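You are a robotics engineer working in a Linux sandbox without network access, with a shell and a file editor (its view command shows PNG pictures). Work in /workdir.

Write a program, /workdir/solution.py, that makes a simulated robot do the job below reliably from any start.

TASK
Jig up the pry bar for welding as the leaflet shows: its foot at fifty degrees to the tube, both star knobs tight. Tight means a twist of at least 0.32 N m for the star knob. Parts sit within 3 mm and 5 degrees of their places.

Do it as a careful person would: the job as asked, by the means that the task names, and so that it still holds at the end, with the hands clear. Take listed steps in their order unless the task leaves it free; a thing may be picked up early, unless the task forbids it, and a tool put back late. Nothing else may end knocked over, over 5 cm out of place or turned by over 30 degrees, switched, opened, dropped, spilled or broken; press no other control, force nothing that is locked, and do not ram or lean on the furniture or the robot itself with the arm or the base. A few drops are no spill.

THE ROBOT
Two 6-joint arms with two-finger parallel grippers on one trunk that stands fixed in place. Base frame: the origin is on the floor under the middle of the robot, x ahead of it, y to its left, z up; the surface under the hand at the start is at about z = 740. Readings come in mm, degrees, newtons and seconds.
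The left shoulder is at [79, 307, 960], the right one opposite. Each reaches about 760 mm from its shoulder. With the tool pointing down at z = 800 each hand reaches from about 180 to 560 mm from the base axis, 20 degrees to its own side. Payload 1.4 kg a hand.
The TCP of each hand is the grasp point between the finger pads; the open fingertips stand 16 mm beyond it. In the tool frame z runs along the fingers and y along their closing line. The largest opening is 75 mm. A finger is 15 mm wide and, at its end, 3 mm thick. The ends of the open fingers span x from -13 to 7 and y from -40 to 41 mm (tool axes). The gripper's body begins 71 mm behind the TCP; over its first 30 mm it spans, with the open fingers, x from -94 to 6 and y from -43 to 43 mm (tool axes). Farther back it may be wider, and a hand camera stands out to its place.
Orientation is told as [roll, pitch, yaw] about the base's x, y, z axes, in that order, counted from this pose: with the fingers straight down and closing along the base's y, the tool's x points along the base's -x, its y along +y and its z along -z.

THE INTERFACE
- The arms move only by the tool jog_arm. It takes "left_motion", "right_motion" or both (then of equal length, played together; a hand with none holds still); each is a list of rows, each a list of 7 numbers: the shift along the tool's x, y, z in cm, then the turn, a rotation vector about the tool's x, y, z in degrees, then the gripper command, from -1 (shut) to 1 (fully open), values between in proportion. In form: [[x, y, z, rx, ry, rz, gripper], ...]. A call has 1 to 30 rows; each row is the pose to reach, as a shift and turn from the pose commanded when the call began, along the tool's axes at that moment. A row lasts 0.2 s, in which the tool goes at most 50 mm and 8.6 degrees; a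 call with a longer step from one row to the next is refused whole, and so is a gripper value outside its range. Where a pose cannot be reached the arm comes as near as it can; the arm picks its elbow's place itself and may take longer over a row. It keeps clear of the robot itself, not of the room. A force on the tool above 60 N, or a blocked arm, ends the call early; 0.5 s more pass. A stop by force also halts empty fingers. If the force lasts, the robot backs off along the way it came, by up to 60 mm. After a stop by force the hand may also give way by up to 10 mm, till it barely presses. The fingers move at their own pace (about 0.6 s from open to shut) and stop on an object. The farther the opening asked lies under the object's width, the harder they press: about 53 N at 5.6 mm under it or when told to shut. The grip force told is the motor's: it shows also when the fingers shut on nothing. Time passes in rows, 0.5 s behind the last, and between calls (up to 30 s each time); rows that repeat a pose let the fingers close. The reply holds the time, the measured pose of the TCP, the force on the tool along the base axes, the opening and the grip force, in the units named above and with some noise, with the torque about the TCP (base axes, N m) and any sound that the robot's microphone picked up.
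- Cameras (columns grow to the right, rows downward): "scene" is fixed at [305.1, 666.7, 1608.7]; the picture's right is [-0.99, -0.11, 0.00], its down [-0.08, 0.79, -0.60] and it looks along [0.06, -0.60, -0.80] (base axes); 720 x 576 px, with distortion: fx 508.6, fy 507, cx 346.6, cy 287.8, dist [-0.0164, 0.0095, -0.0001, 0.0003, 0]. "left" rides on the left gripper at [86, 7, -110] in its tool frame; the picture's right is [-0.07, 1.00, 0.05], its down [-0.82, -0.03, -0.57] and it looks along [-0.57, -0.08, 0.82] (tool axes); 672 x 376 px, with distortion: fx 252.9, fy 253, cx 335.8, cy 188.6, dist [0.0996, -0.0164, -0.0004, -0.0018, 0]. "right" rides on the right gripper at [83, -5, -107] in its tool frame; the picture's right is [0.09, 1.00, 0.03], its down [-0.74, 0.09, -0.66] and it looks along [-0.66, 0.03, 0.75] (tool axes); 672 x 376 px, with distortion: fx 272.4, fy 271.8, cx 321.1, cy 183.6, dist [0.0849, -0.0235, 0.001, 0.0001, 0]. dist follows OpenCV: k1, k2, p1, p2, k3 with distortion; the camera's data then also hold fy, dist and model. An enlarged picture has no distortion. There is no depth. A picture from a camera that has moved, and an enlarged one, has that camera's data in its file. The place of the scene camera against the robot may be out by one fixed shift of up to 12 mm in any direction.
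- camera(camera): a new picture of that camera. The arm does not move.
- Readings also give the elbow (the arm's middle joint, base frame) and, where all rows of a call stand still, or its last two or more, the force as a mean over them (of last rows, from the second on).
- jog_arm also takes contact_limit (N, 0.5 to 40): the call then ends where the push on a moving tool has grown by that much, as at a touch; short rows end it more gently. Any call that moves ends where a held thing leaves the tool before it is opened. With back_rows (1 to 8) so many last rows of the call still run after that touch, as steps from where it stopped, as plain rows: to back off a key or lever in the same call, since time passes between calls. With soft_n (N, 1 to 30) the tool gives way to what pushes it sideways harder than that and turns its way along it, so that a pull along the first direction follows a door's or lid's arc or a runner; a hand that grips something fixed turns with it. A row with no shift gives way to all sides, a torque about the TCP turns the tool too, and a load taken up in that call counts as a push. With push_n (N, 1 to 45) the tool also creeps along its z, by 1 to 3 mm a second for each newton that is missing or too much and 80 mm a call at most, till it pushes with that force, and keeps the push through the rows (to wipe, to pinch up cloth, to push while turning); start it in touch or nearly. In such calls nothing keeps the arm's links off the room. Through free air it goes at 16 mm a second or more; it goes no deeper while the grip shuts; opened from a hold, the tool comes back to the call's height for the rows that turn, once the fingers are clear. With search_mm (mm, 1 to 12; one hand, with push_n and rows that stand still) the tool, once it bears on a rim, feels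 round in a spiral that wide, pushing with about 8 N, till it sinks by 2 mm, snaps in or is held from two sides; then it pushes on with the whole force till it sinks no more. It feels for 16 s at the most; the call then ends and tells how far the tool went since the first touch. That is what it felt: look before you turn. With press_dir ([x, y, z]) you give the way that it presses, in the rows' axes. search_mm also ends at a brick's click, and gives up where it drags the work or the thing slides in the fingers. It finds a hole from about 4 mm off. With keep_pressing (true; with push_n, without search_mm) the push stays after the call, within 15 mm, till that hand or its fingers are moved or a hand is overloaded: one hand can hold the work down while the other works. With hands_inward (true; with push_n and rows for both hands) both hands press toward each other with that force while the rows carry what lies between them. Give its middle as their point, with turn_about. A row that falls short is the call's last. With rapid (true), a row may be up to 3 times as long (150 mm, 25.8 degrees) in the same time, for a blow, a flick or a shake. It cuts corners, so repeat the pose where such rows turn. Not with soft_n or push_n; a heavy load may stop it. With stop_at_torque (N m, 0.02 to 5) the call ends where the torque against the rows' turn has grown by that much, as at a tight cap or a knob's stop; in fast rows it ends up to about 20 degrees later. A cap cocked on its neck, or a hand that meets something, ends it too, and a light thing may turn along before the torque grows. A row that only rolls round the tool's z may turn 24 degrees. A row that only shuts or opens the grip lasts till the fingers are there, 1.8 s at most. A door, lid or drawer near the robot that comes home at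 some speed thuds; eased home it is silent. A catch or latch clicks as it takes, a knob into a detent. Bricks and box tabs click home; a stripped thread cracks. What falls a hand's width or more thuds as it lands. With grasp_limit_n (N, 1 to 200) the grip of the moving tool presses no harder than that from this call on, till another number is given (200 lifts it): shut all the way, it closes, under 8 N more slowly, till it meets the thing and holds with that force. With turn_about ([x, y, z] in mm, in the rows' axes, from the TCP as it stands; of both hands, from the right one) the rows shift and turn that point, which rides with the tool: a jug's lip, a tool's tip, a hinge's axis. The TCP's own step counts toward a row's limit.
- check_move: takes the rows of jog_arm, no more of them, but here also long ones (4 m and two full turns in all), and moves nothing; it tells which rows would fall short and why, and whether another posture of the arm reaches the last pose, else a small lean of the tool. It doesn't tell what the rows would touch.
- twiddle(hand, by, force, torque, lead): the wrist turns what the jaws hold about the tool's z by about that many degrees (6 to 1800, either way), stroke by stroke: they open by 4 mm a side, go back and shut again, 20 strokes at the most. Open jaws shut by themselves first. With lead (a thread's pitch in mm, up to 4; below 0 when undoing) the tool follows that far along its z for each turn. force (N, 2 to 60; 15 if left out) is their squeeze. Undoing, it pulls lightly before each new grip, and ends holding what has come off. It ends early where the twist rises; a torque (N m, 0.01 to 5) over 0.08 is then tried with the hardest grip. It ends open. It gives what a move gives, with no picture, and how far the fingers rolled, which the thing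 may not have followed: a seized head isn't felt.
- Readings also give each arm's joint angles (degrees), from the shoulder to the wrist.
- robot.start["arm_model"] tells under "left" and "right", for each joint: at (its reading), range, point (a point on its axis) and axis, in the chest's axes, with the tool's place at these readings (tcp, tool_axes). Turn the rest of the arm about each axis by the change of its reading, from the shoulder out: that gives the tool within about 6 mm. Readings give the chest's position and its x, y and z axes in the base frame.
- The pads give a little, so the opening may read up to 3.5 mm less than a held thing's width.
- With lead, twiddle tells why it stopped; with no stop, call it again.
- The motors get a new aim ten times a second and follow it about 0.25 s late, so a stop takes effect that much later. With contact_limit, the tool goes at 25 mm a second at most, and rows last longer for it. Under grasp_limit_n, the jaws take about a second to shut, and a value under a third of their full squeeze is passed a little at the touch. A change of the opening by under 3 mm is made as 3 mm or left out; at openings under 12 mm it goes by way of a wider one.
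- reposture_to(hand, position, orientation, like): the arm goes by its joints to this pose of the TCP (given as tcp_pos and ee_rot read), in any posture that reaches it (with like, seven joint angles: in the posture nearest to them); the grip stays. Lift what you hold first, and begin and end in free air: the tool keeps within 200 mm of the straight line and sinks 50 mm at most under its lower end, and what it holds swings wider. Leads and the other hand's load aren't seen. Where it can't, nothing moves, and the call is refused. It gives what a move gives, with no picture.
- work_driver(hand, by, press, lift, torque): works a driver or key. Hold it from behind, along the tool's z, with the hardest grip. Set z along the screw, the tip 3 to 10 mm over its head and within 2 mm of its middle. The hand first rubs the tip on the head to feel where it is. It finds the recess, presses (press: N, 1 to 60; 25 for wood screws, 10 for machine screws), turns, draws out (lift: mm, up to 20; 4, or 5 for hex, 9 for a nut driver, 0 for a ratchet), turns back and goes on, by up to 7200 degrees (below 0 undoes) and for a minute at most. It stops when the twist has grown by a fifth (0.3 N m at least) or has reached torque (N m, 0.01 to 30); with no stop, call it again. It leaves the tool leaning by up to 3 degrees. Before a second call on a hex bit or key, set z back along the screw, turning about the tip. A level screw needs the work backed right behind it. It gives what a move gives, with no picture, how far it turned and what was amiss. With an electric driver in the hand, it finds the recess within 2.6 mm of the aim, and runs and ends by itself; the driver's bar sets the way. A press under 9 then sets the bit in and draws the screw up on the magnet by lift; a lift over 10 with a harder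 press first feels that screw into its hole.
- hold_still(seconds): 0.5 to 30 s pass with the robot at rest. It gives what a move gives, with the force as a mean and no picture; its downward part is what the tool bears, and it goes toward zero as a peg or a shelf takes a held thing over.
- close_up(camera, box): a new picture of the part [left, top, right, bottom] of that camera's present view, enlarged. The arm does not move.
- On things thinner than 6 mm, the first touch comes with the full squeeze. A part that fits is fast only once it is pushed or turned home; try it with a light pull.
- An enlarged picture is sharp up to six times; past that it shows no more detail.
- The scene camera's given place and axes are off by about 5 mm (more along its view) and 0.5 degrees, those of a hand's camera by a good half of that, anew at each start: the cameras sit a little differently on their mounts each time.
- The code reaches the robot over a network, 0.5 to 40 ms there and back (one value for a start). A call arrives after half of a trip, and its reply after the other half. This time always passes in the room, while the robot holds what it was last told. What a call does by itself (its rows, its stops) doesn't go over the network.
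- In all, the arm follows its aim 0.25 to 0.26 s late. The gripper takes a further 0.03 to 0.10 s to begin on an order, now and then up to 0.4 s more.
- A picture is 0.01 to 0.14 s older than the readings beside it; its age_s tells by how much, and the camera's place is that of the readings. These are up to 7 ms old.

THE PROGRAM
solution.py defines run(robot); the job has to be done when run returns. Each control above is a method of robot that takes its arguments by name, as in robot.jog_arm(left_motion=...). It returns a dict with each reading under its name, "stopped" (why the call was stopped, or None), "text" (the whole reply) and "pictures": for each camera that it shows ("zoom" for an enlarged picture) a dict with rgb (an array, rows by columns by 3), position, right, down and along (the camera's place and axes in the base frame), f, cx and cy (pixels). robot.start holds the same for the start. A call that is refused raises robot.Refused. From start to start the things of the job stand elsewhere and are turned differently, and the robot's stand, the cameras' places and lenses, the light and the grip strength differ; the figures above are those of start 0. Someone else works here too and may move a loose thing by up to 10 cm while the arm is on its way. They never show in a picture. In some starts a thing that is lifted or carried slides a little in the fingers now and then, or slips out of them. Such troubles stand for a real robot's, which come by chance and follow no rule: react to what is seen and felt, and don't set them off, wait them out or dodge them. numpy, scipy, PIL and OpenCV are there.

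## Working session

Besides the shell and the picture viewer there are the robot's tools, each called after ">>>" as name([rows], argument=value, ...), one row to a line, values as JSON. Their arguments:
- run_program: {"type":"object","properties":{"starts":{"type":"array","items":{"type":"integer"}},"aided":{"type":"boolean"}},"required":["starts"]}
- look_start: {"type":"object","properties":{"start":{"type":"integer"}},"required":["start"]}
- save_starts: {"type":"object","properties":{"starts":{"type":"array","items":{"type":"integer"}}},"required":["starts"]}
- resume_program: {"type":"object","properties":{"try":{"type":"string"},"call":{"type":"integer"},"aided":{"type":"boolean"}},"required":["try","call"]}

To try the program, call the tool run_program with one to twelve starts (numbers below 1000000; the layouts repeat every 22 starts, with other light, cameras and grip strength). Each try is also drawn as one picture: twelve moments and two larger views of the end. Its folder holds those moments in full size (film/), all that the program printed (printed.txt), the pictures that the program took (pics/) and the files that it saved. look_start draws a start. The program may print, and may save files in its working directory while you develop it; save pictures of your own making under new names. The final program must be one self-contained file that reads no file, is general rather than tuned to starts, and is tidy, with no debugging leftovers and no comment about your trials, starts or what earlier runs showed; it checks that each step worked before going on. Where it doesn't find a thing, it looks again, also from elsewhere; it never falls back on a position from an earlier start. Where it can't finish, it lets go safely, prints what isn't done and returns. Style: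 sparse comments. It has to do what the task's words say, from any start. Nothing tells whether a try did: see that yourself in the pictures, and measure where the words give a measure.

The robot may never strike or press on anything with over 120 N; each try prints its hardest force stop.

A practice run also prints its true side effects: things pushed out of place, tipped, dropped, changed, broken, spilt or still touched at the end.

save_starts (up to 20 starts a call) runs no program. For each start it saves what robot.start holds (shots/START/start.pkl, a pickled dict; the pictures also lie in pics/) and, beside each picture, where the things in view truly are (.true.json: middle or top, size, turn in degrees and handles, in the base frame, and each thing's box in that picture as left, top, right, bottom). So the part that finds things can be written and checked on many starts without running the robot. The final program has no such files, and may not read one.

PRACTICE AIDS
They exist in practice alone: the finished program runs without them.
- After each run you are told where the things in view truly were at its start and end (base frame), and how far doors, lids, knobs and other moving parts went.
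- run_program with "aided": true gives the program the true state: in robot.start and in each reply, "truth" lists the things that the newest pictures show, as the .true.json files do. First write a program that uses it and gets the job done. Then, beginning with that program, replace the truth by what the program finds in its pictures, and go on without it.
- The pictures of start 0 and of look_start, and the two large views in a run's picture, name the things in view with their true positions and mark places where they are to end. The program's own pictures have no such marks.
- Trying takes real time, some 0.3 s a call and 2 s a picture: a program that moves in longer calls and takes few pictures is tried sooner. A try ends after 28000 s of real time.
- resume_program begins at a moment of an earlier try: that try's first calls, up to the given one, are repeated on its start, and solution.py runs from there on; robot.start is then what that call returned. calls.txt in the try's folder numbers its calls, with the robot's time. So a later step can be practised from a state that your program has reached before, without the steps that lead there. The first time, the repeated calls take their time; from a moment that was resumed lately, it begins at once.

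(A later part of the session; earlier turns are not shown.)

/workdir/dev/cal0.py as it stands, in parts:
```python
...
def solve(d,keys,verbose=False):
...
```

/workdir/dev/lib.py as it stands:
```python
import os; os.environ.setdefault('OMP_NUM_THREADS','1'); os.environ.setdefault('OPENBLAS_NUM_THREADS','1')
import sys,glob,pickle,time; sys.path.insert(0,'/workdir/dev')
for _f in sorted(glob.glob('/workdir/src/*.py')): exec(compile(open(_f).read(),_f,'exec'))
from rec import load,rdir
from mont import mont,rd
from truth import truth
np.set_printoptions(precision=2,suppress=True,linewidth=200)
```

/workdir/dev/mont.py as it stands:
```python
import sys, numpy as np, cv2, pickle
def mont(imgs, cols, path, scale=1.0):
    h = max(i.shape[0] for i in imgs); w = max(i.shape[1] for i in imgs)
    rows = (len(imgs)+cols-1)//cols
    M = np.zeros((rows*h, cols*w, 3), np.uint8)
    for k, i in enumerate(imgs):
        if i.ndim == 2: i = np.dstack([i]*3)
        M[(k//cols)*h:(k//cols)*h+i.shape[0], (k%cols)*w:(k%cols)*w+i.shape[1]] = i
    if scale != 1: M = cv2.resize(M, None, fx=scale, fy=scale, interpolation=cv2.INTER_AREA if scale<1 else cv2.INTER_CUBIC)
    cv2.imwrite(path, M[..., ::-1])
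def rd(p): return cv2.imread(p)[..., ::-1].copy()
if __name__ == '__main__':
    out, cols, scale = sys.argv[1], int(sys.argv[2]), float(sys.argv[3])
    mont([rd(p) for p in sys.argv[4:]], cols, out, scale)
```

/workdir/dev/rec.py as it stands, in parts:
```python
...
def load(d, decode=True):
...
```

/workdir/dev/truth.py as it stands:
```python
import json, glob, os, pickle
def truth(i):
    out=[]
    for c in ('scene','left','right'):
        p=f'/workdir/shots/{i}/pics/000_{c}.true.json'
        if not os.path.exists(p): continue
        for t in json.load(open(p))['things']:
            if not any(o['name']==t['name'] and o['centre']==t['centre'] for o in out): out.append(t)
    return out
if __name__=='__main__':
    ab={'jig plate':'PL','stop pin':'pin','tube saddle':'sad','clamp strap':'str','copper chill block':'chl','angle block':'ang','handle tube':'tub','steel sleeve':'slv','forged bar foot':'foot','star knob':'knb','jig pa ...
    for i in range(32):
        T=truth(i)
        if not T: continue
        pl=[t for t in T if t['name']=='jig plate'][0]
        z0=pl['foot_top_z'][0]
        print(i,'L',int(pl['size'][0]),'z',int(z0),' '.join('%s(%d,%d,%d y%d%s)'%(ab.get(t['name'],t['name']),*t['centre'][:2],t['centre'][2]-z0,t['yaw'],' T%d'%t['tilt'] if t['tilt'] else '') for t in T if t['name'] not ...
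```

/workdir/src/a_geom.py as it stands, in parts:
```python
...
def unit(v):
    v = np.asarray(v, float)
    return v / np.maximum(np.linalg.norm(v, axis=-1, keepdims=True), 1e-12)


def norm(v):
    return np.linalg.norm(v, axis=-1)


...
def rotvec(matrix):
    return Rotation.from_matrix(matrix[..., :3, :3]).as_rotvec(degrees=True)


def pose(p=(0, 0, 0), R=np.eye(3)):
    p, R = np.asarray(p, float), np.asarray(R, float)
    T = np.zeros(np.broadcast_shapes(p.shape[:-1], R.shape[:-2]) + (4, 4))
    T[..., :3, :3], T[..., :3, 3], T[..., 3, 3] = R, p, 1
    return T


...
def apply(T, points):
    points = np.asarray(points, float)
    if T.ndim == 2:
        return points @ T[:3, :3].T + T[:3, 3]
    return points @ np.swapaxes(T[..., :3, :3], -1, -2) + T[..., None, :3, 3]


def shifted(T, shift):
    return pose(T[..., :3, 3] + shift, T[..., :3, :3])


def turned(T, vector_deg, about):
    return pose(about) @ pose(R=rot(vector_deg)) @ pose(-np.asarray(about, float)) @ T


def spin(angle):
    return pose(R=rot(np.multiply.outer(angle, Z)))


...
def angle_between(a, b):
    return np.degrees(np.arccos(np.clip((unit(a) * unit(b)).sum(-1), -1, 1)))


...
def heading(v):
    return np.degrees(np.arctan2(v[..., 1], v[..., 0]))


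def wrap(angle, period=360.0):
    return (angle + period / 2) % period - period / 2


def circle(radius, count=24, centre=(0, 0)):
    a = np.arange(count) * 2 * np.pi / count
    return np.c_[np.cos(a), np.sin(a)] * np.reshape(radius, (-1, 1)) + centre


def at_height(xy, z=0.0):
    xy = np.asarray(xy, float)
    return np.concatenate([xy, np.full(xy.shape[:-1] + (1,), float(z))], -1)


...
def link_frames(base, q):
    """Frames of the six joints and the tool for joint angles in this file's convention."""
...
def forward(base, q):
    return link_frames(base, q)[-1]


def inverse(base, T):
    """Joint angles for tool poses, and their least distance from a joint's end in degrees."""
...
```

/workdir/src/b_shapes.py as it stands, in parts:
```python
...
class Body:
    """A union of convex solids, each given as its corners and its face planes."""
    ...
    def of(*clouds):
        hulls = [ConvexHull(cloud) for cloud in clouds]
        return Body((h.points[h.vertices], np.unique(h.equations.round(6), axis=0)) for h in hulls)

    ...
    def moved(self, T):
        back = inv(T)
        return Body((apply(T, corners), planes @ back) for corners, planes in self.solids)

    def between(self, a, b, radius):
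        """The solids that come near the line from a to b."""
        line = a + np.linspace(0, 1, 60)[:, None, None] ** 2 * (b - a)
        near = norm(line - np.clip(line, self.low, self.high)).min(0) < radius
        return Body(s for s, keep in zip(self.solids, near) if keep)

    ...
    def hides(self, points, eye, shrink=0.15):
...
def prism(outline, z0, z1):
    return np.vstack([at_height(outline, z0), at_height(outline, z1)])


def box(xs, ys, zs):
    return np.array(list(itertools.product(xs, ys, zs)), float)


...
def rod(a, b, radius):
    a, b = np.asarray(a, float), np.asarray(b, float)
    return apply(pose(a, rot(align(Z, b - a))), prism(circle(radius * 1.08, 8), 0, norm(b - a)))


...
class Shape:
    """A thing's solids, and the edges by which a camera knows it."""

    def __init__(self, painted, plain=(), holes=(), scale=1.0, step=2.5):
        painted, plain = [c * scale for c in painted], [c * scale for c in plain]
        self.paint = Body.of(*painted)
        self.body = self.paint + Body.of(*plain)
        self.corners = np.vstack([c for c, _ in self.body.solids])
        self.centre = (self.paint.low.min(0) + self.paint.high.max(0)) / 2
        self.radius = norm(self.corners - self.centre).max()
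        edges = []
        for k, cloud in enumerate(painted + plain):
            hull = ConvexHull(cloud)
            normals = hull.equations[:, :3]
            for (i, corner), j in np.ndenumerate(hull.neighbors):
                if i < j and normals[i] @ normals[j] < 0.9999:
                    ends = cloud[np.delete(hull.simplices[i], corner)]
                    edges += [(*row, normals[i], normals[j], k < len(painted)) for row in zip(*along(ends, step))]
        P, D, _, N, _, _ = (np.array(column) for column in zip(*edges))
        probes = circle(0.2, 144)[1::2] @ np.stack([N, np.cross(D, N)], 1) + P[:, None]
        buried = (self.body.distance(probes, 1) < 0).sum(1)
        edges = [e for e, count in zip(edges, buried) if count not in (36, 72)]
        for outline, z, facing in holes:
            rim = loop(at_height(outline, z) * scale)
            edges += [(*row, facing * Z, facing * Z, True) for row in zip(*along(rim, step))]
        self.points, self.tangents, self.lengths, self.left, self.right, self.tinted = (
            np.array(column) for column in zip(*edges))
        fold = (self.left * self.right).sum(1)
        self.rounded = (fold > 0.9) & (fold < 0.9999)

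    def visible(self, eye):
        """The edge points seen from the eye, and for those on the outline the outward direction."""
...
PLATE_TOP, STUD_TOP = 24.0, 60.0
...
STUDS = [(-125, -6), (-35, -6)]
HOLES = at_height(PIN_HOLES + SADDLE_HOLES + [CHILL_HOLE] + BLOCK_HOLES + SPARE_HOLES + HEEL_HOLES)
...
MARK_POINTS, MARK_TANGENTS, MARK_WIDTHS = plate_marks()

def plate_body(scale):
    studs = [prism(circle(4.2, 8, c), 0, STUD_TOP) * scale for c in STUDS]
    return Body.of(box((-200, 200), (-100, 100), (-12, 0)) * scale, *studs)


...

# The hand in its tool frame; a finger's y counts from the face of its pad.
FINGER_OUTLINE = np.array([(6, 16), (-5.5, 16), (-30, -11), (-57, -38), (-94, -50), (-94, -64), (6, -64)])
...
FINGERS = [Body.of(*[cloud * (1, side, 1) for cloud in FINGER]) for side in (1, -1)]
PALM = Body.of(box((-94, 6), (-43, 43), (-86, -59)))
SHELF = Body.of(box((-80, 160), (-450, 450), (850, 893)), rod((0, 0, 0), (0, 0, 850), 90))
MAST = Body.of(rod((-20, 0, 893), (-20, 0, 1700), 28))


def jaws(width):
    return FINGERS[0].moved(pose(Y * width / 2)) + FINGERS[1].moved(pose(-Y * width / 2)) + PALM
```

View /workdir/pics/m1.png

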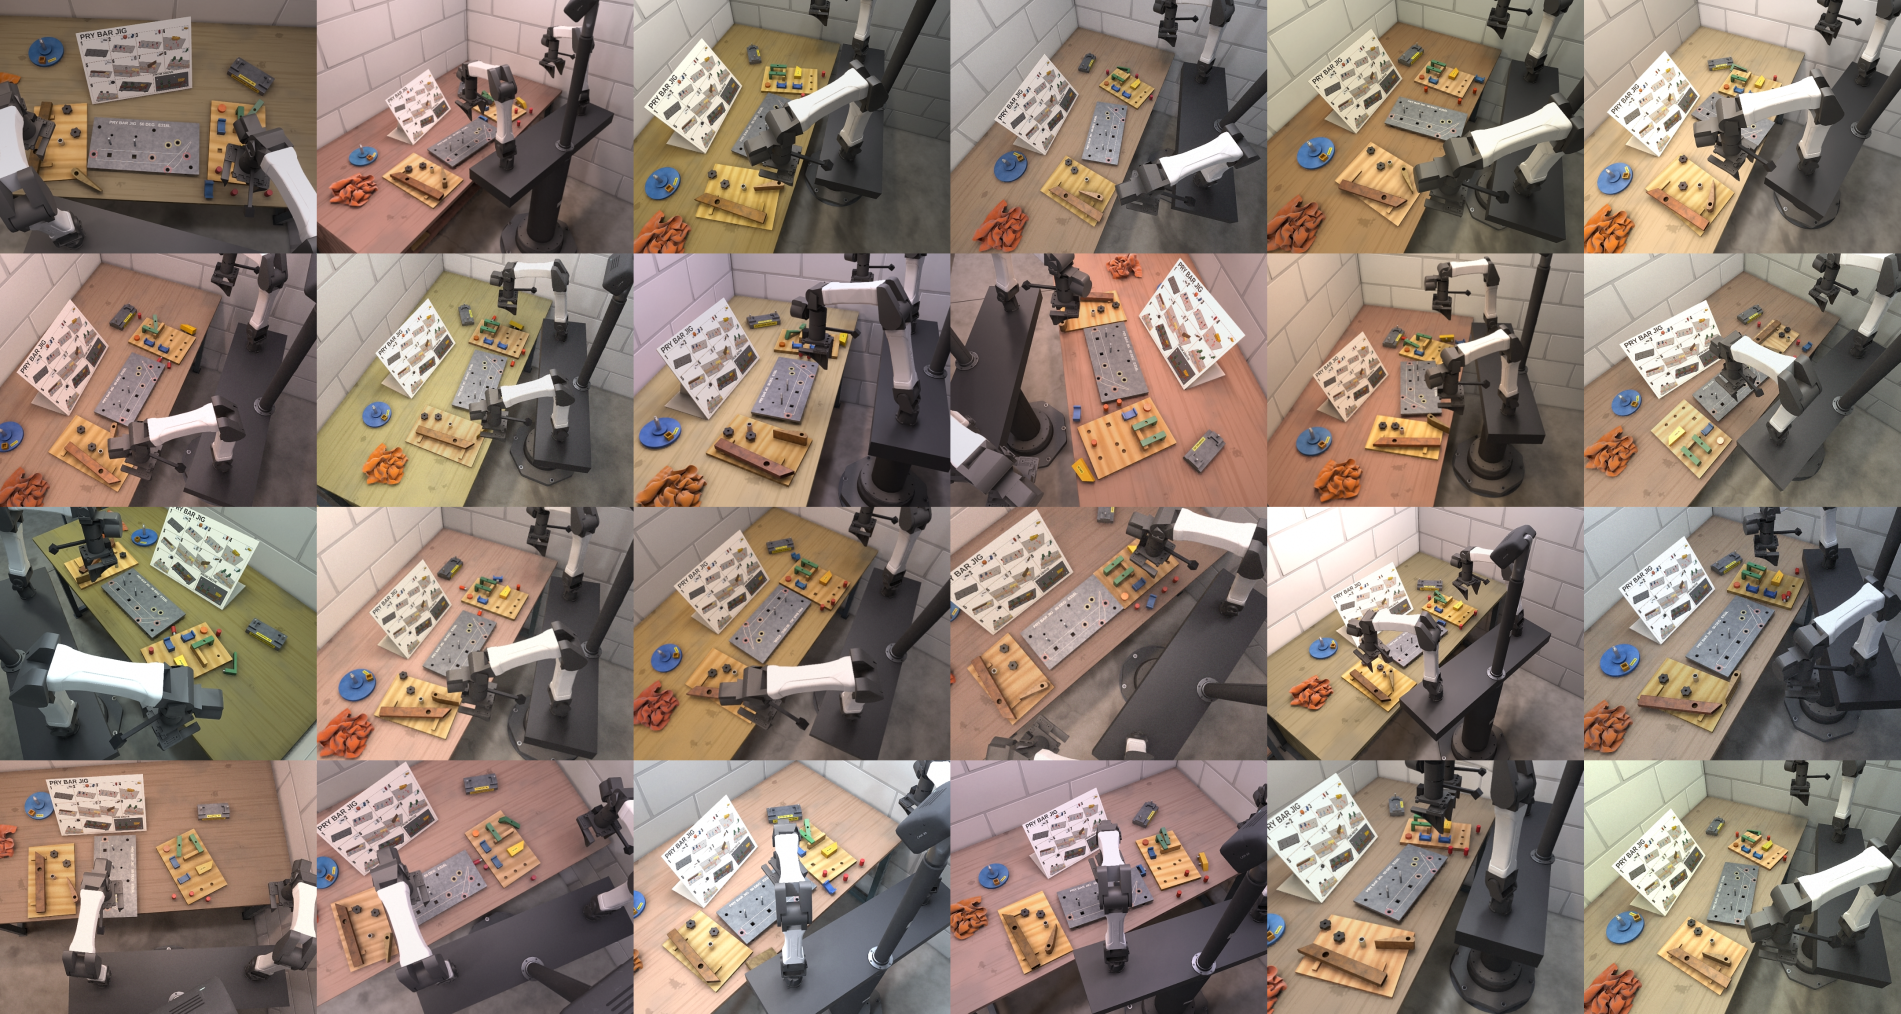

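```bash
cd /workdir && cat > dev/t1.py <<'EOF'
from lib import *
L=load('runs/007_start13')
P=[(k['box'],r['pictures']['zoom']) for n,k,r in L if n=='close_up' and k['camera']=='scene']
s=L[0][2]['pictures']['scene']; print({k:v for k,v in s.items() if k!='rgb'})
for b,p in P[:2]+P[3:4]: print(np.round(b,1),{k:v for k,v in p.items() if k!='rgb'},p['rgb'].shape)
def reg(a,b):
    k=a['f']/b['f']; M=np.array([[k,0,a['cx']-k*b['cx']],[0,k,a['cy']-k*b['cy']]])
    g=lambda p:p['rgb'].astype(np.float32).mean(2)
    W=cv2.warpAffine(cv2.GaussianBlur(g(b),(0,0),.5/k),M,a['rgb'].shape[1::-1]); m=cv2.erode((W>0).astype(np.uint8),np.ones((7,7)))
    if m.sum()<1500: return
    cc,w=cv2.findTransformECC(g(a),W,np.eye(2,3,dtype=np.float32),cv2.MOTION_TRANSLATION,(3,100,1e-6),m,1)
    print('k %.2f'%k,w[:,2],'cc %.3f'%cc,'gain',g(a)[m>0].mean()/W[m>0].mean())
for i in (3,4,6,11,12,13,14): reg(P[0][1],P[i][1])
H=[(k['box'],r['pictures']['zoom']) for n,k,r in L if n=='close_up' and k['camera']!='scene']
for b,p in H[:2]+H[18:19]: print(np.round(b,1),{k:v for k,v in p.items() if k in('f','cx','cy')},p['rgb'].shape)
for c in ('left','right'): print({k:v for k,v in L[0][2]['pictures'][c].items() if k in('f','cx','cy')})
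for i in range(0,12): print([(t['centre'],t['size'],t['yaw'],t['tilt'],t['foot_top_z']) for t in truth(i) if 'leaf' in t['name']],[t['size'][0] for t in truth(i) if t['name']=='jig plate'])
print({t['name']:t['size'] for t in truth(0)})
EOF
python dev/t1.py
```

```text
{'position': array([ 215.3, -586.4, 1632.7]), 'right': array([ 0.89, -0.46,  0.  ]), 'down': array([-0.38, -0.73, -0.57]), 'along': array([ 0.26,  0.5 , -0.82]), 'f': 576.8, 'cx': 364.5, 'cy': 279.3, 'fy': 576.5, 'dist': array([-0.03,  0.01, -0.  ,  0.  ,  0.  ]), 'model': 'radial', 'age_s': 0.021}
[189.7  97.7 456.  310.6] {'position': array([ 215.3, -586.4, 1632.7]), 'right': array([ 0.89, -0.46,  0.  ]), 'down': array([-0.38, -0.73, -0.57]), 'along': array([ 0.26,  0.5 , -0.82]), 'f': 1551.2, 'cx': 473.0, 'cy': 492.6, 'age_s': 0.024} (579, 720, 3)
[328.9 316.1 363.3 343.6] {'position': array([ 215.3, -586.4, 1632.7]), 'right': array([ 0.89, -0.46,  0.  ]), 'down': array([-0.38, -0.73, -0.57]), 'along': array([ 0.26,  0.5 , -0.82]), 'f': 8767.1, 'cx': 639.5, 'cy': -479.7, 'age_s': 0.031} (579, 720, 3)
[381.9 270.  413.9 295.6] {'position': array([ 215.3, -586.4, 1632.7]), 'right': array([ 0.89, -0.46,  0.  ]), 'down': array([-0.38, -0.73, -0.57]), 'along': array([ 0.26,  0.5 , -0.82]), 'f': 8767.1, 'cx': -148.0, 'cy': 235.8, 'age_s': 0.021} (579, 720, 3)
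k 0.18 [0.27 0.05] cc 0.984 gain 0.861606
k 0.18 [ 0.29 -0.03] cc 0.985 gain 0.86692625
k 0.18 [0.23 0.06] cc 0.980 gain 0.8611673
k 0.18 [0.27 0.31] cc 0.987 gain 0.87527615
k 0.28 [0.38 0.23] cc 0.982 gain 0.8582806
k 0.18 [0.18 0.32] cc 0.984 gain 0.8636247
k 0.18 [0.26 0.36] cc 0.982 gain 0.87334883
[237.1  33.9 429.1 141.9] {'f': 1047.3, 'cx': 336.1, 'cy': 531.3} (378, 672, 3)
[237.3  34.  428.9 141.8] {'f': 1049.5, 'cx': 335.9, 'cy': 532.1} (378, 672, 3)
[  0.    0.  672.  347.3] {'f': 322.6, 'cx': 323.7, 'cy': 203.2} (378, 672, 3)
{'f': 303.1, 'cx': 323.5, 'cy': 196.6}
{'f': 297.8, 'cx': 333.1, 'cy': 186.2}
[] [375.0]
[] [398.0]
[] [386.0]
[] [387.0]
[] [369.0]
[] [371.0]
[] [386.0]
[] [373.0]
[] [386.0]
[] [386.0]
[] [388.0]
[] [399.0]
{'jig plate': [375.0, 187.0, 79.0], 'stop pin': [19.0, 19.0, 42.0], 'tube saddle': [26.0, 52.0, 37.0], 'clamp strap': [21.0, 92.0, 49.0], 'copper chill block': [30.0, 30.0, 25.0], 'angle block': [84.0, 38.0, 36.0], 'handle tube': [278.0, 37.0, 19.0], 'steel sleeve': [19.0, 19.0, 32.0], 'forged bar foot': [118.0, 22.0, 41.0], 'star knob': [36.0, 36.0, 20.0], 'jig parts board': [197.0, 300.0, 50.0]}
```

```bash
cd /workdir && cat > dev/t1.py <<'EOF'
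from lib import *
import v0
S={i:pickle.load(open(f'shots/{i}/start.pkl','rb')) for i in range(32) if i!=19}
print(np.array([s['chest position'] for s in S.values()]).std(0),np.array([s['chest position'] for s in S.values()]).mean(0))
print(np.array([s['left_tcp_pos'] for s in S.values()]).min(0),np.array([s['left_tcp_pos'] for s in S.values()]).max(0),np.array([s['right_tcp_pos'] for s in S.values()]).min(0),np.array([s['right_tcp_pos'] for s in S.values()]).max(0))
def bp(p,u,z):
    K=np.array([[p['f'],0,p['cx']],[0,p['fy'],p['cy']],[0,0,1]]); n=cv2.undistortPoints(np.array(u,float)[:,None],K,p['dist'])[:,0]
    d=np.c_[n,np.ones(len(n))]@np.array([p['right'],p['down'],p['along']]); return p['position']+d*((np.array(z)-p['position'][2])/d[:,2])[:,None]
p=S[0]['pictures']['scene']
for z in (860,880,893): print(z,bp(p,[(454,130),(548,134),(456,484),(631,500)],z)[:,:2].ravel())
for z in (1000,1023): print(z,bp(p,[(32,231),(187,91),(165,349),(56,314)],[z,z,741,741])[:,:2].ravel())
for i in S:
    for t in truth(i):
        if 'leaf' in t['name']: print(i,t['centre'],t['size'],t['yaw'],t['tilt'],t['foot_top_z'],[t['size'][0] for t in truth(i) if t['name']=='jig plate'])
print({t['name']:t['size'] for i in S for t in truth(i)})
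for i in S: print(i,[(t['name'][:8],t['centre'][:2]) for t in truth(i) if not any(k in t['name'] for k in ('jig p','pin','saddle','strap','block','tube','sleeve','foot','knob','board','leaf'))],end=';')
EOF
python dev/t1.py; cd dev; python cal0.py ../runs/006_start0 | cut -c1-230
```

```text
[0.11 0.12 0.11] [  0.    -0.03 959.98]
[205.1 129.6 961.7] [ 350.9  520.4 1030.2] [ 216.2 -507.8  959.1] [ 365.3  -97.2 1028.3]
860 [ 157.77 -404.38  -67.39 -413.25  172.18  437.12  -72.69  433.74]
880 [ 161.71 -375.77  -57.44 -384.4   175.73  443.25  -62.6   439.96]
893 [ 164.26 -357.17  -50.98 -365.65  178.04  447.24  -56.04  444.  ]
1000 [ 883.28  145.6   750.08 -283.01  713.92  201.02  965.92  144.32]
1023 [ 861.43  165.29  733.26 -247.12  713.92  201.02  965.92  144.32]
{'jig plate': [386.0, 193.0, 81.0], 'stop pin': [19.0, 19.0, 43.0], 'tube saddle': [27.0, 54.0, 39.0], 'clamp strap': [21.0, 95.0, 50.0], 'copper chill block': [31.0, 31.0, 26.0], 'angle block': [87.0, 40.0, 37.0], 'handle tube': [287.0, 39.0, 19.0], 'steel sleeve': [19.0, 19.0, 33.0], 'forged bar foot': [122.0, 23.0, 42.0], 'star knob': [37.0, 37.0, 20.0], 'jig parts board': [203.0, 309.0, 51.0], 'bar parts board': [199.0, 345.0, 22.0]}
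0 [];1 [];2 [];3 [];4 [];5 [];6 [];7 [];8 [];9 [];10 [];11 [];12 [];13 [];14 [];15 [];16 [];17 [];18 [];20 [];21 [];22 [];23 [];24 [];25 [];26 [];27 [];28 [];29 [];30 [];31 [];_start0 off+cam rms 0.723 [1.35 1.92 1.73 0.33 0.42 0.33] [1.   1.87 0.92 0.53 0.31 0.26] dz 1.1 ds 0.22
_start0 off+cam+comp rms 0.672 [1.76 1.39 1.71 0.37 0.49 0.19] [1.26 2.2  0.96 0.53 0.38 0.21] dz 4.0 ds -0.37
    left off[-2.48 -1.18 -0.36 -2.94  0.97 -3.52] cam[ 0.85 -0.84  2.58 -0.1   0.31  0.06] comp[-0.    0.09  0.1   0.2   0.55  0.  ]
    right off[-2.6  -1.1   2.06  2.58  0.72 -0.52] cam[ 1.5   1.91 -6.86  0.11  0.04 -0.04] comp[-0.    0.07 -0.15  0.42  0.95  0.  ]
_start0 off+cam+comp+f rms 0.671 [1.77 1.36 1.68 0.36 0.5  0.19] [1.37 2.21 0.89 0.53 0.38 0.2 ] dz 4.1 ds -0.38
_start0 off+cam+comp+dirn+lash rms 0.587 [1.7  1.36 1.4  0.31 0.41 0.18] [1.16 1.75 0.8  0.46 0.26 0.18] dz 2.9 ds -0.38
_start0 off+cam+comp+gain rms 0.651 [1.78 1.59 1.46 0.37 0.53 0.19] [1.24 2.5  0.92 0.59 0.35 0.22] dz 3.1 ds -0.84
_start0 off+cam+comp+base rms 0.629 [0.98 1.06 1.36 0.22 0.3  0.15] [0.8  0.66 0.46 0.11 0.1  0.11] dz 1.0 ds 0.13
_start0 off+cam+comp+f+dirn+lash+gain+base rms 0.535 [0.96 1.18 0.84 0.18 0.29 0.08] [0.68 0.6  0.38 0.11 0.12 0.05] dz 0.4 ds 0.07
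    left off[-0.01  1.16 -0.34 -3.79  0.96 -3.66] cam[ 0.45 -2.95  4.14 -0.21  0.26  0.08] comp[ 0.   -0.02  0.05  0.42 -1.1  -0.  ] f[ 0.07 -0.55  0.45] dirn[-0.08 -0.01  0.01 -0.02 -0.1  -0.02] lash[ 0.    0.03 -0.01  0.17  0.17
    right off[ 0.08 -0.87  1.25  2.31  0.73 -0.42] cam[ 1.64  0.92 -6.7  -0.07  0.01 -0.06] comp[-0.    0.13 -0.13  0.74 -2.65 -0.  ] f[ 0.25 -0.19  1.25] dirn[-0.12 -0.03 -0.   -0.01 -0.07 -0.  ] lash[ 0.   -0.02  0.03  0.04  0.1
```

```bash
cd /workdir && python - <<'EOF'
s=open('src/b_shapes.py').read()
i=s.index('PALM = Body.of')
s=s[:i]+'''PALM = Body.of(box((-94, 6), (-43, 43), (-86, -59)))
MOTOR = Body.of(rod((-44, 0, -86), (-44, 0, -195), 30))
LINKS = [Body.of(rod((0, 0, -100), (0, 0, 35), 48)),
         Body.of(box((-35, 35), (-45, 45), (-35, 299))),
         Body.of(box((-92, -28), (-35, 35), (-20, 277)), box((-92, 35), (-45, 45), (-35, 70))),
         Body.of(box((-100, 32), (-35, 35), (20, 108)))]
TRUNK = Body.of(box((-70, 165), (-422, 422), (815, 862)), rod((0, 0, 0), (0, 0, 820), 90),
                rod((-32, 0, 860), (-32, 0, 1560), 26), box((-90, 40), (-110, 110), (1540, 1680)))


def jaws(width):
    return FINGERS[0].moved(pose(Y * width / 2)) + FINGERS[1].moved(pose(-Y * width / 2)) + PALM
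'''
s=s.replace('''    def between(self, a, b, radius):''','''    def skin(self, step):
        """Points spread over the surface, the corners first."""
        clouds = [corners for corners, _ in self.solids]
        for corners, _ in self.solids:
            for triangle in corners[ConvexHull(corners).simplices]:
                count = int(2 * norm(triangle - np.roll(triangle, 1, 0)).max() / step) + 1
                i, j = np.triu_indices(count + 1)
                clouds.append(np.c_[i, j - i, count - j] / count @ triangle)
        points = np.vstack(clouds)
        points = points[self.distance(points, 1) > -0.3]
        tree, free = cKDTree(points), np.ones(len(points), bool)
        for i, point in enumerate(points):
            if free[i]:
                free[tree.query_ball_point(point, 0.8 * step)] = False
                free[i] = True
        return points[free]

    def between(self, a, b, radius):''')
s=s.replace('''# The hand in its tool frame''','''def leaflet_shape():
    face = np.array([(x, y, z) for y in (-224, 224) for x, z in ((0, 0), (3, 0), (151, 283), (154, 282))])
    return Shape([face], step=12)


# The hand in its tool frame''')
open('src/b_shapes.py','w').write(s)
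EOF
cat > src/c_vision.py <<'EOF'


# ------------------------------------------------------------------ vision

def camera_pose(picture):
    axes = np.c_[picture["right"], picture["down"], picture["along"]]
    return pose(picture["position"], Rotation.from_matrix(axes).as_matrix())


def lookup(image, pixels, method=cv2.INTER_LINEAR):
    flat = np.reshape(pixels, (-1, 2)).astype(np.float32)
    grid = np.resize(flat, (len(flat) // 1024 + 1, 1024, 2))
    values = cv2.remap(image, grid, None, method).reshape((-1,) + image.shape[2:])
    return values[:len(flat)].reshape(np.shape(pixels)[:-1] + image.shape[2:])


class View:
    """An undistorted picture, the pose of its camera, and the robot's body at that moment."""

    def __init__(self, picture, T, robot_body):
        self.rgb, self.T, self.robot_body = picture["rgb"], T, robot_body
        self.f, self.middle = picture["f"], np.array([picture["cx"], picture["cy"]]) - 0.5
        self.size = np.array(self.rgb.shape[1::-1])

    @property
    def eye(self):
        return self.T[:3, 3]

    def project(self, points):
        local = (points - self.eye) @ self.T[:3, :3]
        return local[..., :2] / np.maximum(local[..., 2:], 1) * self.f + self.middle

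    def ground(self, pixels, height):
        rays = at_height((pixels - self.middle) / self.f, 1) @ self.T[:3, :3].T
        return self.eye + rays * (height - self.eye[2]) / np.minimum(rays[..., 2:], -1e-3)

    def inside(self, pixels, margin=2):
        return ((pixels >= margin) & (pixels < self.size - 1 - margin)).all(-1)

    def smooth(self, sigma):
        return cv2.GaussianBlur(self.rgb.astype(np.float32), (0, 0), sigma)

    def edges(self, points, tangents, reach, widths=None, colour=None, outward=None):
        """What the picture offers near model edges: the way across each, offsets along it in mm, and strengths."""
        pixels = self.project(points)
        across = unit(np.cross(tangents, points - self.eye))
        lengthwise = unit(self.project(points + 0.1 * tangents) - pixels)
        normal = lengthwise[:, ::-1] * (1, -1)
        gain = ((self.project(points + 0.1 * across) - pixels) * normal).sum(1) * 10
        normal, gain = normal * np.sign(gain)[:, None], np.maximum(np.abs(gain), 1e-3)
        span = max(reach * np.median(gain), 2.5)
        blur = max(0.7, span / 14) if widths is None else 0.7
        steps = np.arange(-span, span + 0.01, 0.7 * blur)
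        image = self.smooth(blur)
        line = pixels[:, None] + steps[:, None] * normal[:, None]

        def slope(at, direction):
            return lookup(image, at + blur * direction[:, None]) - lookup(image, at - blur * direction[:, None])

        if widths is None:
            response = norm(slope(line, normal))
            clean = np.maximum(response - 1.2 * norm(slope(line, lengthwise)), 0)
        else:
            half = (self.project(points + np.cross(Z, tangents) * widths[:, None] / 2) - pixels) * normal
            half = (np.maximum(np.abs(half.sum(1)), 1.2)[:, None] * normal)[:, None]
            rise, fall = slope(line - half, normal)[..., 0], -slope(line + half, normal)[..., 0]
            clean = response = 1.7 * np.sqrt(np.maximum(rise, 0) * np.maximum(fall, 0))
        before, peak, after = response[:, :-2], response[:, 1:-1], response[:, 2:]
        clean, line = clean[:, 1:-1], line[:, 1:-1]
        floor = 4 + 0.06 * lookup(image, line).mean(-1)
        strength = clean ** 2 / (clean ** 2 + floor ** 2) * (peak >= before) * (peak > after) * self.inside(line, 3)
        strength *= 0.7 + 0.3 * clean / np.maximum(clean.max(1, keepdims=True), 1e-6)
        fraction = np.clip(0.5 * (before - after) / np.minimum(before - 2 * peak + after, -1e-6), -1, 1)
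        if colour:
            side = np.sign((outward * across).sum(1))
            out = (side[:, None] * normal * (1 + 1.5 * blur))[:, None]
            inner, outer = colour(lookup(image, line - out)), colour(lookup(image, line + out))
            strength *= 0.15 + 0.85 * np.where(side[:, None], inner * (1 - 0.5 * outer), np.maximum(inner, outer))
        return across, (steps[1:-1] + 0.7 * blur * fraction) / gain[:, None], strength, 1 / gain


class Thing:
    """A shape at a pose in the room."""

    def __init__(self, kind, shape, T):
        self.kind, self.shape, self.T = kind, shape, T

    @property
    def centre(self):
        return apply(self.T, self.shape.centre)

    @property
    def body(self):
        return self.shape.body.moved(self.T)

    def sight(self, view, T, cover, reach):
        shape = self.shape
        i, outward = shape.visible(apply(inv(T), view.eye))
        points = apply(T, shape.points[i] - outward * shape.inset[i, None])
        tangents = shape.tangents[i] @ T[:3, :3].T
        lengths = shape.lengths[i] * norm(np.cross(tangents, unit(points - view.eye)))
        seen = view.inside(view.project(points), 4) & ~cover.hides(points, view.eye)
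        if seen.sum() < 3:
            return None
        colour = COLOURS.get(self.kind)
        offers = view.edges(points[seen], tangents[seen], reach, None, colour, outward[seen] @ T[:3, :3].T)
        return (points[seen], lengths[seen]) + offers


class Plate(Thing):
    """The jig plate, known by the lines painted on it."""

    def __init__(self, T, scale):
        super().__init__("plate", plate_shape(scale), T)
        self.scale = scale

    def at(self, xy, z=0.0, yaw=0.0):
        return self.T @ pose(at_height(xy, z) * self.scale) @ spin(yaw)

    def sight(self, view, T, cover, reach):
        points, tangents = apply(T, MARK_POINTS * self.scale), MARK_TANGENTS @ T[:3, :3].T
        seen = view.inside(view.project(points), 4) & ~cover.hides(points, view.eye, -0.7)
        if seen.sum() < 3:
            return None
        return (points[seen], np.full(seen.sum(), 3.5)) + view.edges(points[seen], tangents[seen], reach,
                                                                    MARK_WIDTHS[seen] * self.scale)


class Fit:
    """The rigid motion of some things that lays their edges best onto the pictures.

    The spread (mm, degrees) or a full information matrix tells how far they may move,
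    the slack how far each camera may be off, and the reaches how far edges are sought in each round.
    """

    def __init__(self, things, views, others=Body(), spread=(5, 10), reaches=(4, 2, 1), slack=0.0):
        self.centre = centre = np.mean([thing.centre for thing in things], 0)
        radius = max(norm(thing.centre - centre) + thing.shape.radius for thing in things)
        covers = [(others + view.robot_body).between(centre, view.eye, radius + 15) for view in views]
        prior = np.diag(np.r_[np.zeros(6), np.repeat(np.maximum(np.broadcast_to(slack, len(views)), 0.01), 3) ** -2.0])
        prior[:6, :6] = spread if np.ndim(spread) == 2 else np.diag(np.repeat(spread, 3) ** -2.0)
        x = np.zeros(len(prior))
        self.expected, self.found, normal = np.zeros(len(views)), np.zeros(len(views)), prior
        for reach in reaches:
            blocks = []
            for v, (view, cover) in enumerate(zip(views, covers)):
                motion = shifted(self.motion_of(x), x[6 + 3 * v:9 + 3 * v])
                for thing in things:
                    sight = thing.sight(view, motion @ thing.T, cover, reach)
                    if sight:
                        points, lengths, across = sight[:3]
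                        J = np.zeros((len(points), len(x)))
                        J[:, :3] = J[:, 6 + 3 * v:9 + 3 * v] = across
                        J[:, 3:6] = np.radians(np.cross(points - apply(motion, centre), across))
                        blocks.append((v, J, lengths, *sight[3:]))
            step = np.zeros(len(x))
            for share in (0.7, 0.45, 0.3, 0.2):
                normal, pull = prior.copy(), -prior @ x
                self.expected[:], self.found[:] = 0, 0
                for v, J, lengths, offsets, strength, pixel in blocks:
                    misses = offsets - (J @ step)[:, None]
                    merit = strength / (1 + (misses / (share * reach + 0.7 * pixel[:, None])) ** 2) ** 2
                    best = np.arange(len(J)), merit.argmax(1)
                    weight = merit[best] * lengths / 10 / ((0.3 * pixel) ** 2 + 0.1 ** 2)
                    normal += J.T @ (J * weight[:, None])
                    pull += J.T @ (weight * offsets[best])
                    self.expected[v] += lengths.sum()
                    self.found[v] += lengths @ (strength / (1 + (misses / (0.5 + 0.6 * pixel[:, None])) ** 4)).max(1)
                step = np.linalg.solve(normal, pull)
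            x[3:6], step[3:6] = rotvec(rot(step[3:6]) @ rot(x[3:6])), 0
            x += step
        self.motion = self.motion_of(x)
        self.T = self.motion @ things[0].T
        self.covariance = np.linalg.inv(normal)[:6, :6]
        self.support = self.found.sum() / (self.expected.sum() + 10)

    def motion_of(self, x):
        return shifted(turned(np.eye(4), x[3:6], self.centre), x[:3])


COLOURS = {}


def climb(score, poses, centre, stages, rng):
    """Improves the best of many poses by ever smaller random steps about a point of the thing."""
    values = score(poses)
    for keep, count, shift, turn in stages:
        poses = poses[np.argsort(-values)[:keep]]
        steps = rng.normal(size=(len(poses), count, 6)) * np.r_[np.broadcast_to(shift, 3), np.broadcast_to(turn, 3)]
        steps[:, 0] = 0
        R = rot(steps[..., 3:].reshape(-1, 3)).reshape(len(poses), count, 3, 3) @ poses[:, None, :3, :3]
        tried = pose(apply(poses, [centre]) + steps[..., :3] - R @ centre, R)
        table = score(tried.reshape(-1, 4, 4)).reshape(len(poses), count)
        poses, values = tried[np.arange(len(poses)), table.argmax(1)], table.max(1)
    order = np.argsort(-values)
    return poses[order], values[order]


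def dark_spots(view):
    light = np.log(view.smooth(1.2).max(2) + 10)
    return cv2.morphologyEx(light, cv2.MORPH_BLACKHAT, np.ones((25, 25))) > 0.6


def plate_guesses(view, height):
    """Poses of a plate of the drawn size that put two of its holes on two dark spots."""
    _, _, stats, middles = cv2.connectedComponentsWithStats(dark_spots(view).astype(np.uint8))
    spots = view.ground(middles, height)
    cell = norm(np.cross(view.ground(middles + (1, 0), height) - spots, view.ground(middles + (0, 1), height) - spots))
    area = stats[:, 4] * cell
    spots = spots[(area > 40) & (area < 420) & (stats[:, 4] > 0.45 * stats[:, 2] * stats[:, 3])]
    guesses = [np.zeros((0, 4, 4))]
    for a, b in itertools.combinations(HOLES[[0, 2, 3, 5, 7, 8, 9, 10]], 2):
        ratio = norm(spots[:, None] - spots) / norm(b - a)
        i, j = np.nonzero((ratio > 0.86) & (ratio < 1.12))
        if norm(b - a) > 150 and len(i):
            R = spin(heading(spots[j] - spots[i]) - heading(b - a))[:, :3, :3]
            guesses.append(pose(view.eye + (spots[i] - view.eye) / ratio[i, j, None] - R @ a, R))
    return np.concatenate(guesses)


def seek_plate(view, guesses, scale, rng):
    def nearness(mask):
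        near = np.exp(-cv2.distanceTransform((~mask).astype(np.uint8), cv2.DIST_L2, 3) / 4)
        return near - cv2.blur(near, (41, 41))

    lines = cv2.morphologyEx(view.smooth(0.7)[..., 0], cv2.MORPH_TOPHAT, np.ones((7, 7))) > 18
    cues = [(nearness(lines), MARK_POINTS[::6] * scale), (nearness(dark_spots(view)), HOLES * scale)]

    def score(poses):
        return sum(lookup(image, view.project(apply(poses, points))).mean(1) for image, points in cues)

    plate, fits = Plate(np.eye(4), scale), []
    for plate.T in climb(score, guesses, np.zeros(3), [(40, 60, 3, 1.5), (12, 100, 1.5, 0.8)], rng)[0][:5]:
        fits.append(Fit([plate], [view], spread=(20, 5), reaches=(10, 6, 3, 1.5)))
    return max(fits, key=lambda fit: fit.found[0])
EOF
cat > src/d_arm.py <<'EOF'


# -------------------------------------------------------------------- arms

class Trouble(Exception):
    """A step did not go as planned."""


OPEN = 75.0
# How far the joints' zeros, the arm's foot, the camera's mount, the sag and the plate's size may be off.
ERROR_SPREAD = np.r_[1.5, 1.5, 1.5, 3, 3, 3, 10, 10, 10, 1, 1, 1, 3, 3, 3, 0.4, 0.4, 0.4, 0.5, 0.5, 0.7, 0.7, 1.0]
JOINT_PLAY = 0.09


class Arm:
    """One arm: its readings, its moves, and a model of where its hand truly is."""

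    def __init__(self, robot, side):
        self.robot, self.side, self.sign = robot, side, 1 if side == "left" else -1
        self.base = np.round(robot.start["chest position"]) + (60, 300 * self.sign, 0)
        self.read(robot.start)
        self.aim, self.opening = self.q, OPEN
        picture = robot.start["pictures"][side]
        self.given_mount = inv(forward(self.base, self.q)) @ camera_pose(picture)
        self.lens = View(picture, np.eye(4), None)
        self.error = np.zeros(len(ERROR_SPREAD))
        self.sightings, self.mount_fit = [], None
        self.load, self.grip = None, None
        housing = apply(self.given_mount, box((-12, 12), (-12, 12), (-26, 0)))
        self.fittings = MOTOR + Body.of(housing, rod((-16, 0, -121), housing.mean(0), 6))

    def read(self, reply):
        R = Rotation.from_euler("xyz", reply[self.side + "_ee_rot"], degrees=True).as_matrix()
        self.q = inverse(self.base, pose(reply[self.side + "_tcp_pos"], R @ np.diag([-1, 1, -1])))[0]
        self.width = reply[self.side + "_width"]
        self.reply = reply

    def foot(self, error):
        return pose(self.base + error[6:9], rot(error[9:12]))

    @staticmethod
    def flex(q, error):
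        lift, elbow, pitch = np.moveaxis(np.radians(np.cumsum(q[..., 1:4], -1)), -1, 0)
        swing = np.radians(q[..., 4])
        hand = np.sin(pitch) * np.cos(swing)
        fore = np.sin(elbow - np.radians(FOREARM_BEND)) + 0.3 * hand - 1
        levers = np.stack([0 * lift, 1.5 * np.sin(lift) + fore, fore, hand, np.cos(pitch) * np.sin(swing), 0 * lift], -1)
        return error[:6] + levers * np.r_[0, error[18:22], 0]

    def tool_at(self, q, error=None):
        error = self.error if error is None else error
        return self.foot(error) @ forward(0 * X, q + self.flex(q, error))

    @property
    def tool(self):
        return self.tool_at(self.q)

    def mount(self, error=None):
        error = self.error if error is None else error
        return shifted(turned(self.given_mount, error[15:18], self.given_mount[:3, 3]), error[12:15])

    def joints(self, T):
        """The joint readings that truly bring the tool to these poses, and their margin to the joints' ends."""
        q, margin = inverse(0 * X, inv(self.foot(self.error)) @ T)
        q = q - self.flex(q, self.error)
        straight = (q[..., 2] - FOREARM_BEND - 8) / 2
        return q, np.minimum(np.minimum(q - LOW, HIGH - q).min(-1), np.minimum(straight, margin + 4))

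    def body(self, q=None, width=None):
        q = self.q if q is None else q
        frames = self.foot(self.error) @ np.array(link_frames(0 * X, q + self.flex(q, self.error)))
        hand = (jaws(self.width if width is None else width) + self.fittings).moved(frames[-1])
        return sum((link.moved(frame) for link, frame in zip(LINKS, frames)), hand)

    def note(self, view, fit):
        """Keeps where a picture of the plate shows the hand's camera to have been."""
        nudged = self.tool_at(self.q + JOINT_PLAY * np.eye(6)) @ inv(self.tool)
        play = np.c_[apply(nudged, [fit.centre])[:, 0] - fit.centre, rotvec(nudged)]
        whiten = np.linalg.inv(np.linalg.cholesky(fit.covariance + play.T @ play))
        self.sightings.append((self.q, inv(view.T) @ fit.motion, fit.centre, whiten))

    def calibrate(self, origin, size_spread=1e-5):
        """Fits the model to all sightings; returns by what factor the plate is larger than assumed."""
        q, seen, centres, whiten = (np.array(column) for column in zip(*self.sightings))

        def misses(x):
            error = x * ERROR_SPREAD
            cameras = self.tool_at(q, error) @ self.mount(error)
            cameras[:, :3, 3] = origin + (cameras[:, :3, 3] - origin) / (1 + error[-1] * size_spread)
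            motion = cameras @ seen
            table = (whiten @ np.c_[apply(motion, centres[:, None])[:, 0] - centres, rotvec(motion)][..., None])[..., 0]
            if self.mount_fit:
                fit = self.mount_fit
                motion = self.mount(error) @ inv(self.given_mount) @ fit.motion
                miss = np.r_[apply(motion, fit.centre) - fit.centre, rotvec(motion)]
                table = np.vstack([table, np.linalg.solve(np.linalg.cholesky(fit.covariance), miss)])
            return table

        x = self.error / ERROR_SPREAD
        for round_ in range(5):
            table = misses(x)
            weight = np.repeat(1 / (1 + (table ** 2).sum(1) / 25 * (round_ > 1 or len(q) > 4)), 6)
            J = np.stack([(misses(x + step) - table).ravel() / 1e-3 for step in 1e-3 * np.eye(len(x))], 1)
            x = x - np.linalg.solve(J.T @ (J * weight[:, None]) + np.eye(len(x)), J.T @ (weight * table.ravel()) + x)
        self.error = x * ERROR_SPREAD
        return 1 + self.error[-1] * size_spread

    def send(self, path, openings=None, **options):
        """Plays joint waypoints, one a row; returns why the arm stopped early, if it did."""
        path = np.reshape(path, (-1, 6))
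        openings = np.broadcast_to(self.opening if openings is None else openings, len(path))
        for rows in np.array_split(np.arange(len(path)), -(-len(path) // 30)):
            steps = inv(forward(self.base, self.aim)) @ forward(self.base, path[rows])
            motion = np.c_[steps[:, :3, 3] / 10, rotvec(steps), np.clip(2 * openings[rows] / OPEN - 1, -1, 1)]
            self.read(self.robot.jog_arm(**{self.side + "_motion": motion.tolist()}, **options))
            self.aim, self.opening = path[rows[-1]], openings[rows[-1]]
            if self.reply["stopped"] or "push_n" in options or "soft_n" in options:
                self.aim = self.q
                return self.reply["stopped"]
        return None

    def rows(self, corners, step=45.0, turn=8.0):
        """Waypoints through the corners of a joint path that start and end gently."""
        fine = np.concatenate([np.linspace(a, b, 30) for a, b in zip([self.aim] + list(corners), corners)])
        tools = forward(self.base, fine)
        distance, angle = gap(tools[:-1], tools[1:])
        clock = np.r_[0, np.cumsum(np.maximum(distance / step, angle / turn) + 1e-9)]
        count = int(np.ceil(clock[-1] + 0.99))
        pace = np.r_[0.5, np.ones(count - 2), 0.5] if count > 1 else np.ones(1)
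        times = np.cumsum(pace) / pace.sum() * clock[-1]
        return np.stack([np.interp(times, clock, column) for column in fine.T], 1)
EOF
python - <<'EOF'
s=open('/workdir/src/b_shapes.py').read()
s=s.replace('''def plate_body(scale):
    studs = [prism(circle(4.2, 8, c), 0, STUD_TOP) * scale for c in STUDS]
    return Body.of(box((-200, 200), (-100, 100), (-12, 0)) * scale, *studs)
''','''def plate_shape(scale):
    studs = [prism(circle(4, 16, c), 0, STUD_TOP) for c in STUDS]
    return Shape([box((-200, 200), (-100, 100), (-12, 0))], studs, scale=scale, step=8)
''')
s=s.replace("scale=1.0, step=2.5):","scale=1.0, step=2.5, bevel=0.0):")
s=s.replace('''        self.rounded = (fold > 0.9) & (fold < 0.9999)
''','''        self.rounded = (fold > 0.9) & (fold < 0.9999)
        self.inset = bevel * (fold < 0.5)
''')
open('/workdir/src/b_shapes.py','w').write(s)
EOF
cat > dev/t1.py <<'EOF'
from lib import *
rng=np.random.default_rng(0)
def und(p,k=2):
    K=np.array([[p['f'],0,p['cx']-.5],[0,p['fy'],p['cy']-.5],[0,0,1]]); K2=np.array([[p['f']*k,0,p['cx']*k-.5],[0,p['f']*k,p['cy']*k-.5],[0,0,1]])
    h,w=p['rgb'].shape[:2]; m=cv2.initUndistortRectifyMap(K,p['dist'],None,K2,(w*k,h*k),cv2.CV_32FC1)
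    return dict(p,rgb=cv2.remap(p['rgb'],*m,cv2.INTER_CUBIC),f=p['f']*k,cx=p['cx']*k,cy=p['cy']*k)
if __name__=='__main__':
  for i in range(32):
    if i==19: continue
    p=und(pickle.load(open(f'shots/{i}/start.pkl','rb'))['pictures']['scene']); v=View(p,camera_pose(p),Body()); t=time.time()
    G=plate_guesses(v,764); f=seek_plate(v,G,1.0,rng); s=(v.eye[2]-764)/(v.eye[2]-f.T[2,3]); c=v.eye+(f.T[:3,3]-v.eye)*s
    pl=[t for t in truth(i) if t['name']=='jig plate'][0]
    print(i,len(G),'%.1fs found %d sup %.2f'%(time.time()-t,f.found[0],f.support),(c[:2]-pl['centre'][:2]).round(),round(wrap(heading(f.T[:3,0])-pl['yaw']),1),round(s*400/pl['size'][0],3),round(angle_between(f.T[:3,2],Z),1),end=' | ')
EOF
python dev/t1.py
```

```text
0 7290 0.5s found 1022 sup 0.73 [-10.   8.] -0.1 0.977 0.2 | 1 9176 0.5s found 1025 sup 0.73 [-5. -1.] -0.6 1.0 0.4 | 2 4506 0.5s found 974 sup 0.70 [-7.  9.] -0.0 0.989 0.3 | 3 3952 0.5s found 250 sup 0.18 [ 5. 11.] 1.0 0.993 1.8 | 4 6786 0.5s found 1061 sup 0.76 [-10.   6.] -0.3 0.998 0.6 | 5 6336 0.5s found 1083 sup 0.78 [-1. -2.] -0.7 0.995 0.3 | 6 4744 0.5s found 564 sup 0.40 [-6. 22.] -0.0 0.988 0.6 | 7 7938 0.5s found 1115 sup 0.80 [7. 6.] 0.1 0.994 0.4 | 8 6338 0.5s found 863 sup 0.62 [-0. 17.] 0.3 0.99 0.4 | 9 7000 0.5s found 1118 sup 0.80 [ 4. 26.] 0.5 0.982 0.6 | 10 5768 0.5s found 1071 sup 0.77 [-9. -7.] 0.1 1.003 0.8 | 11 6194 0.4s found 883 sup 0.63 [-3. 25.] 0.1 0.99 0.6 | 12 6080 0.5s found 228 sup 0.16 [ 1. 22.] -34.9 0.882 9.1 | 13 7706 0.5s found 1177 sup 0.84 [-2.  4.] -0.2 0.997 0.2 | 14 5156 0.5s found 842 sup 0.60 [-11.  14.] 0.6 0.982 0.1 | 15 4846 0.5s found 1013 sup 0.73 [-10.  -4.] -0.4 0.981 0.7 | 16 4644 0.5s found 891 sup 0.64 [-4. -4.] -0.0 1.006 0.9 | 17 6390 0.5s found 324 sup 0.23 [-116.  138.] 179.2 0.946 3.6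 | 18 9388 0.5s found 1160 sup 0.83 [ -0. -10.] 0.4 1.011 0.5 | 20 4918 0.5s found 402 sup 0.29 [ 3. -2.] -0.6 0.983 2.3 | 21 4082 0.5s found 873 sup 0.63 [-8.  1.] -0.2 0.996 1.1 | 22 6670 0.5s found 1098 sup 0.79 [-3. 11.] -0.1 0.986 0.4 | 23 4008 0.5s found 477 sup 0.34 [1. 6.] 0.4 0.995 0.4 | 24 7696 0.5s found 594 sup 0.43 [-30.  -3.] -0.2 0.98 0.5 | 25 5624 0.5s found 1107 sup 0.79 [-2.  5.] -0.2 0.999 0.7 | 26 5610 0.5s found 1116 sup 0.80 [-3. -6.] -0.3 1.012 0.1 | 27 6070 0.5s found 451 sup 0.32 [-25.   3.] -1.9 0.993 3.6 | 28 5156 0.5s found 511 sup 0.37 [-17.  22.] -0.1 0.974 0.2 | 29 6402 0.5s found 798 sup 0.57 [-7.  0.] -0.4 0.993 0.1 | 30 4974 0.5s found 810 sup 0.58 [3. 2.] 0.2 0.997 0.5 | 31 6712 0.5s found 1069 sup 0.77 [-6. 30.] 0.4 0.977 0.3 | 
```

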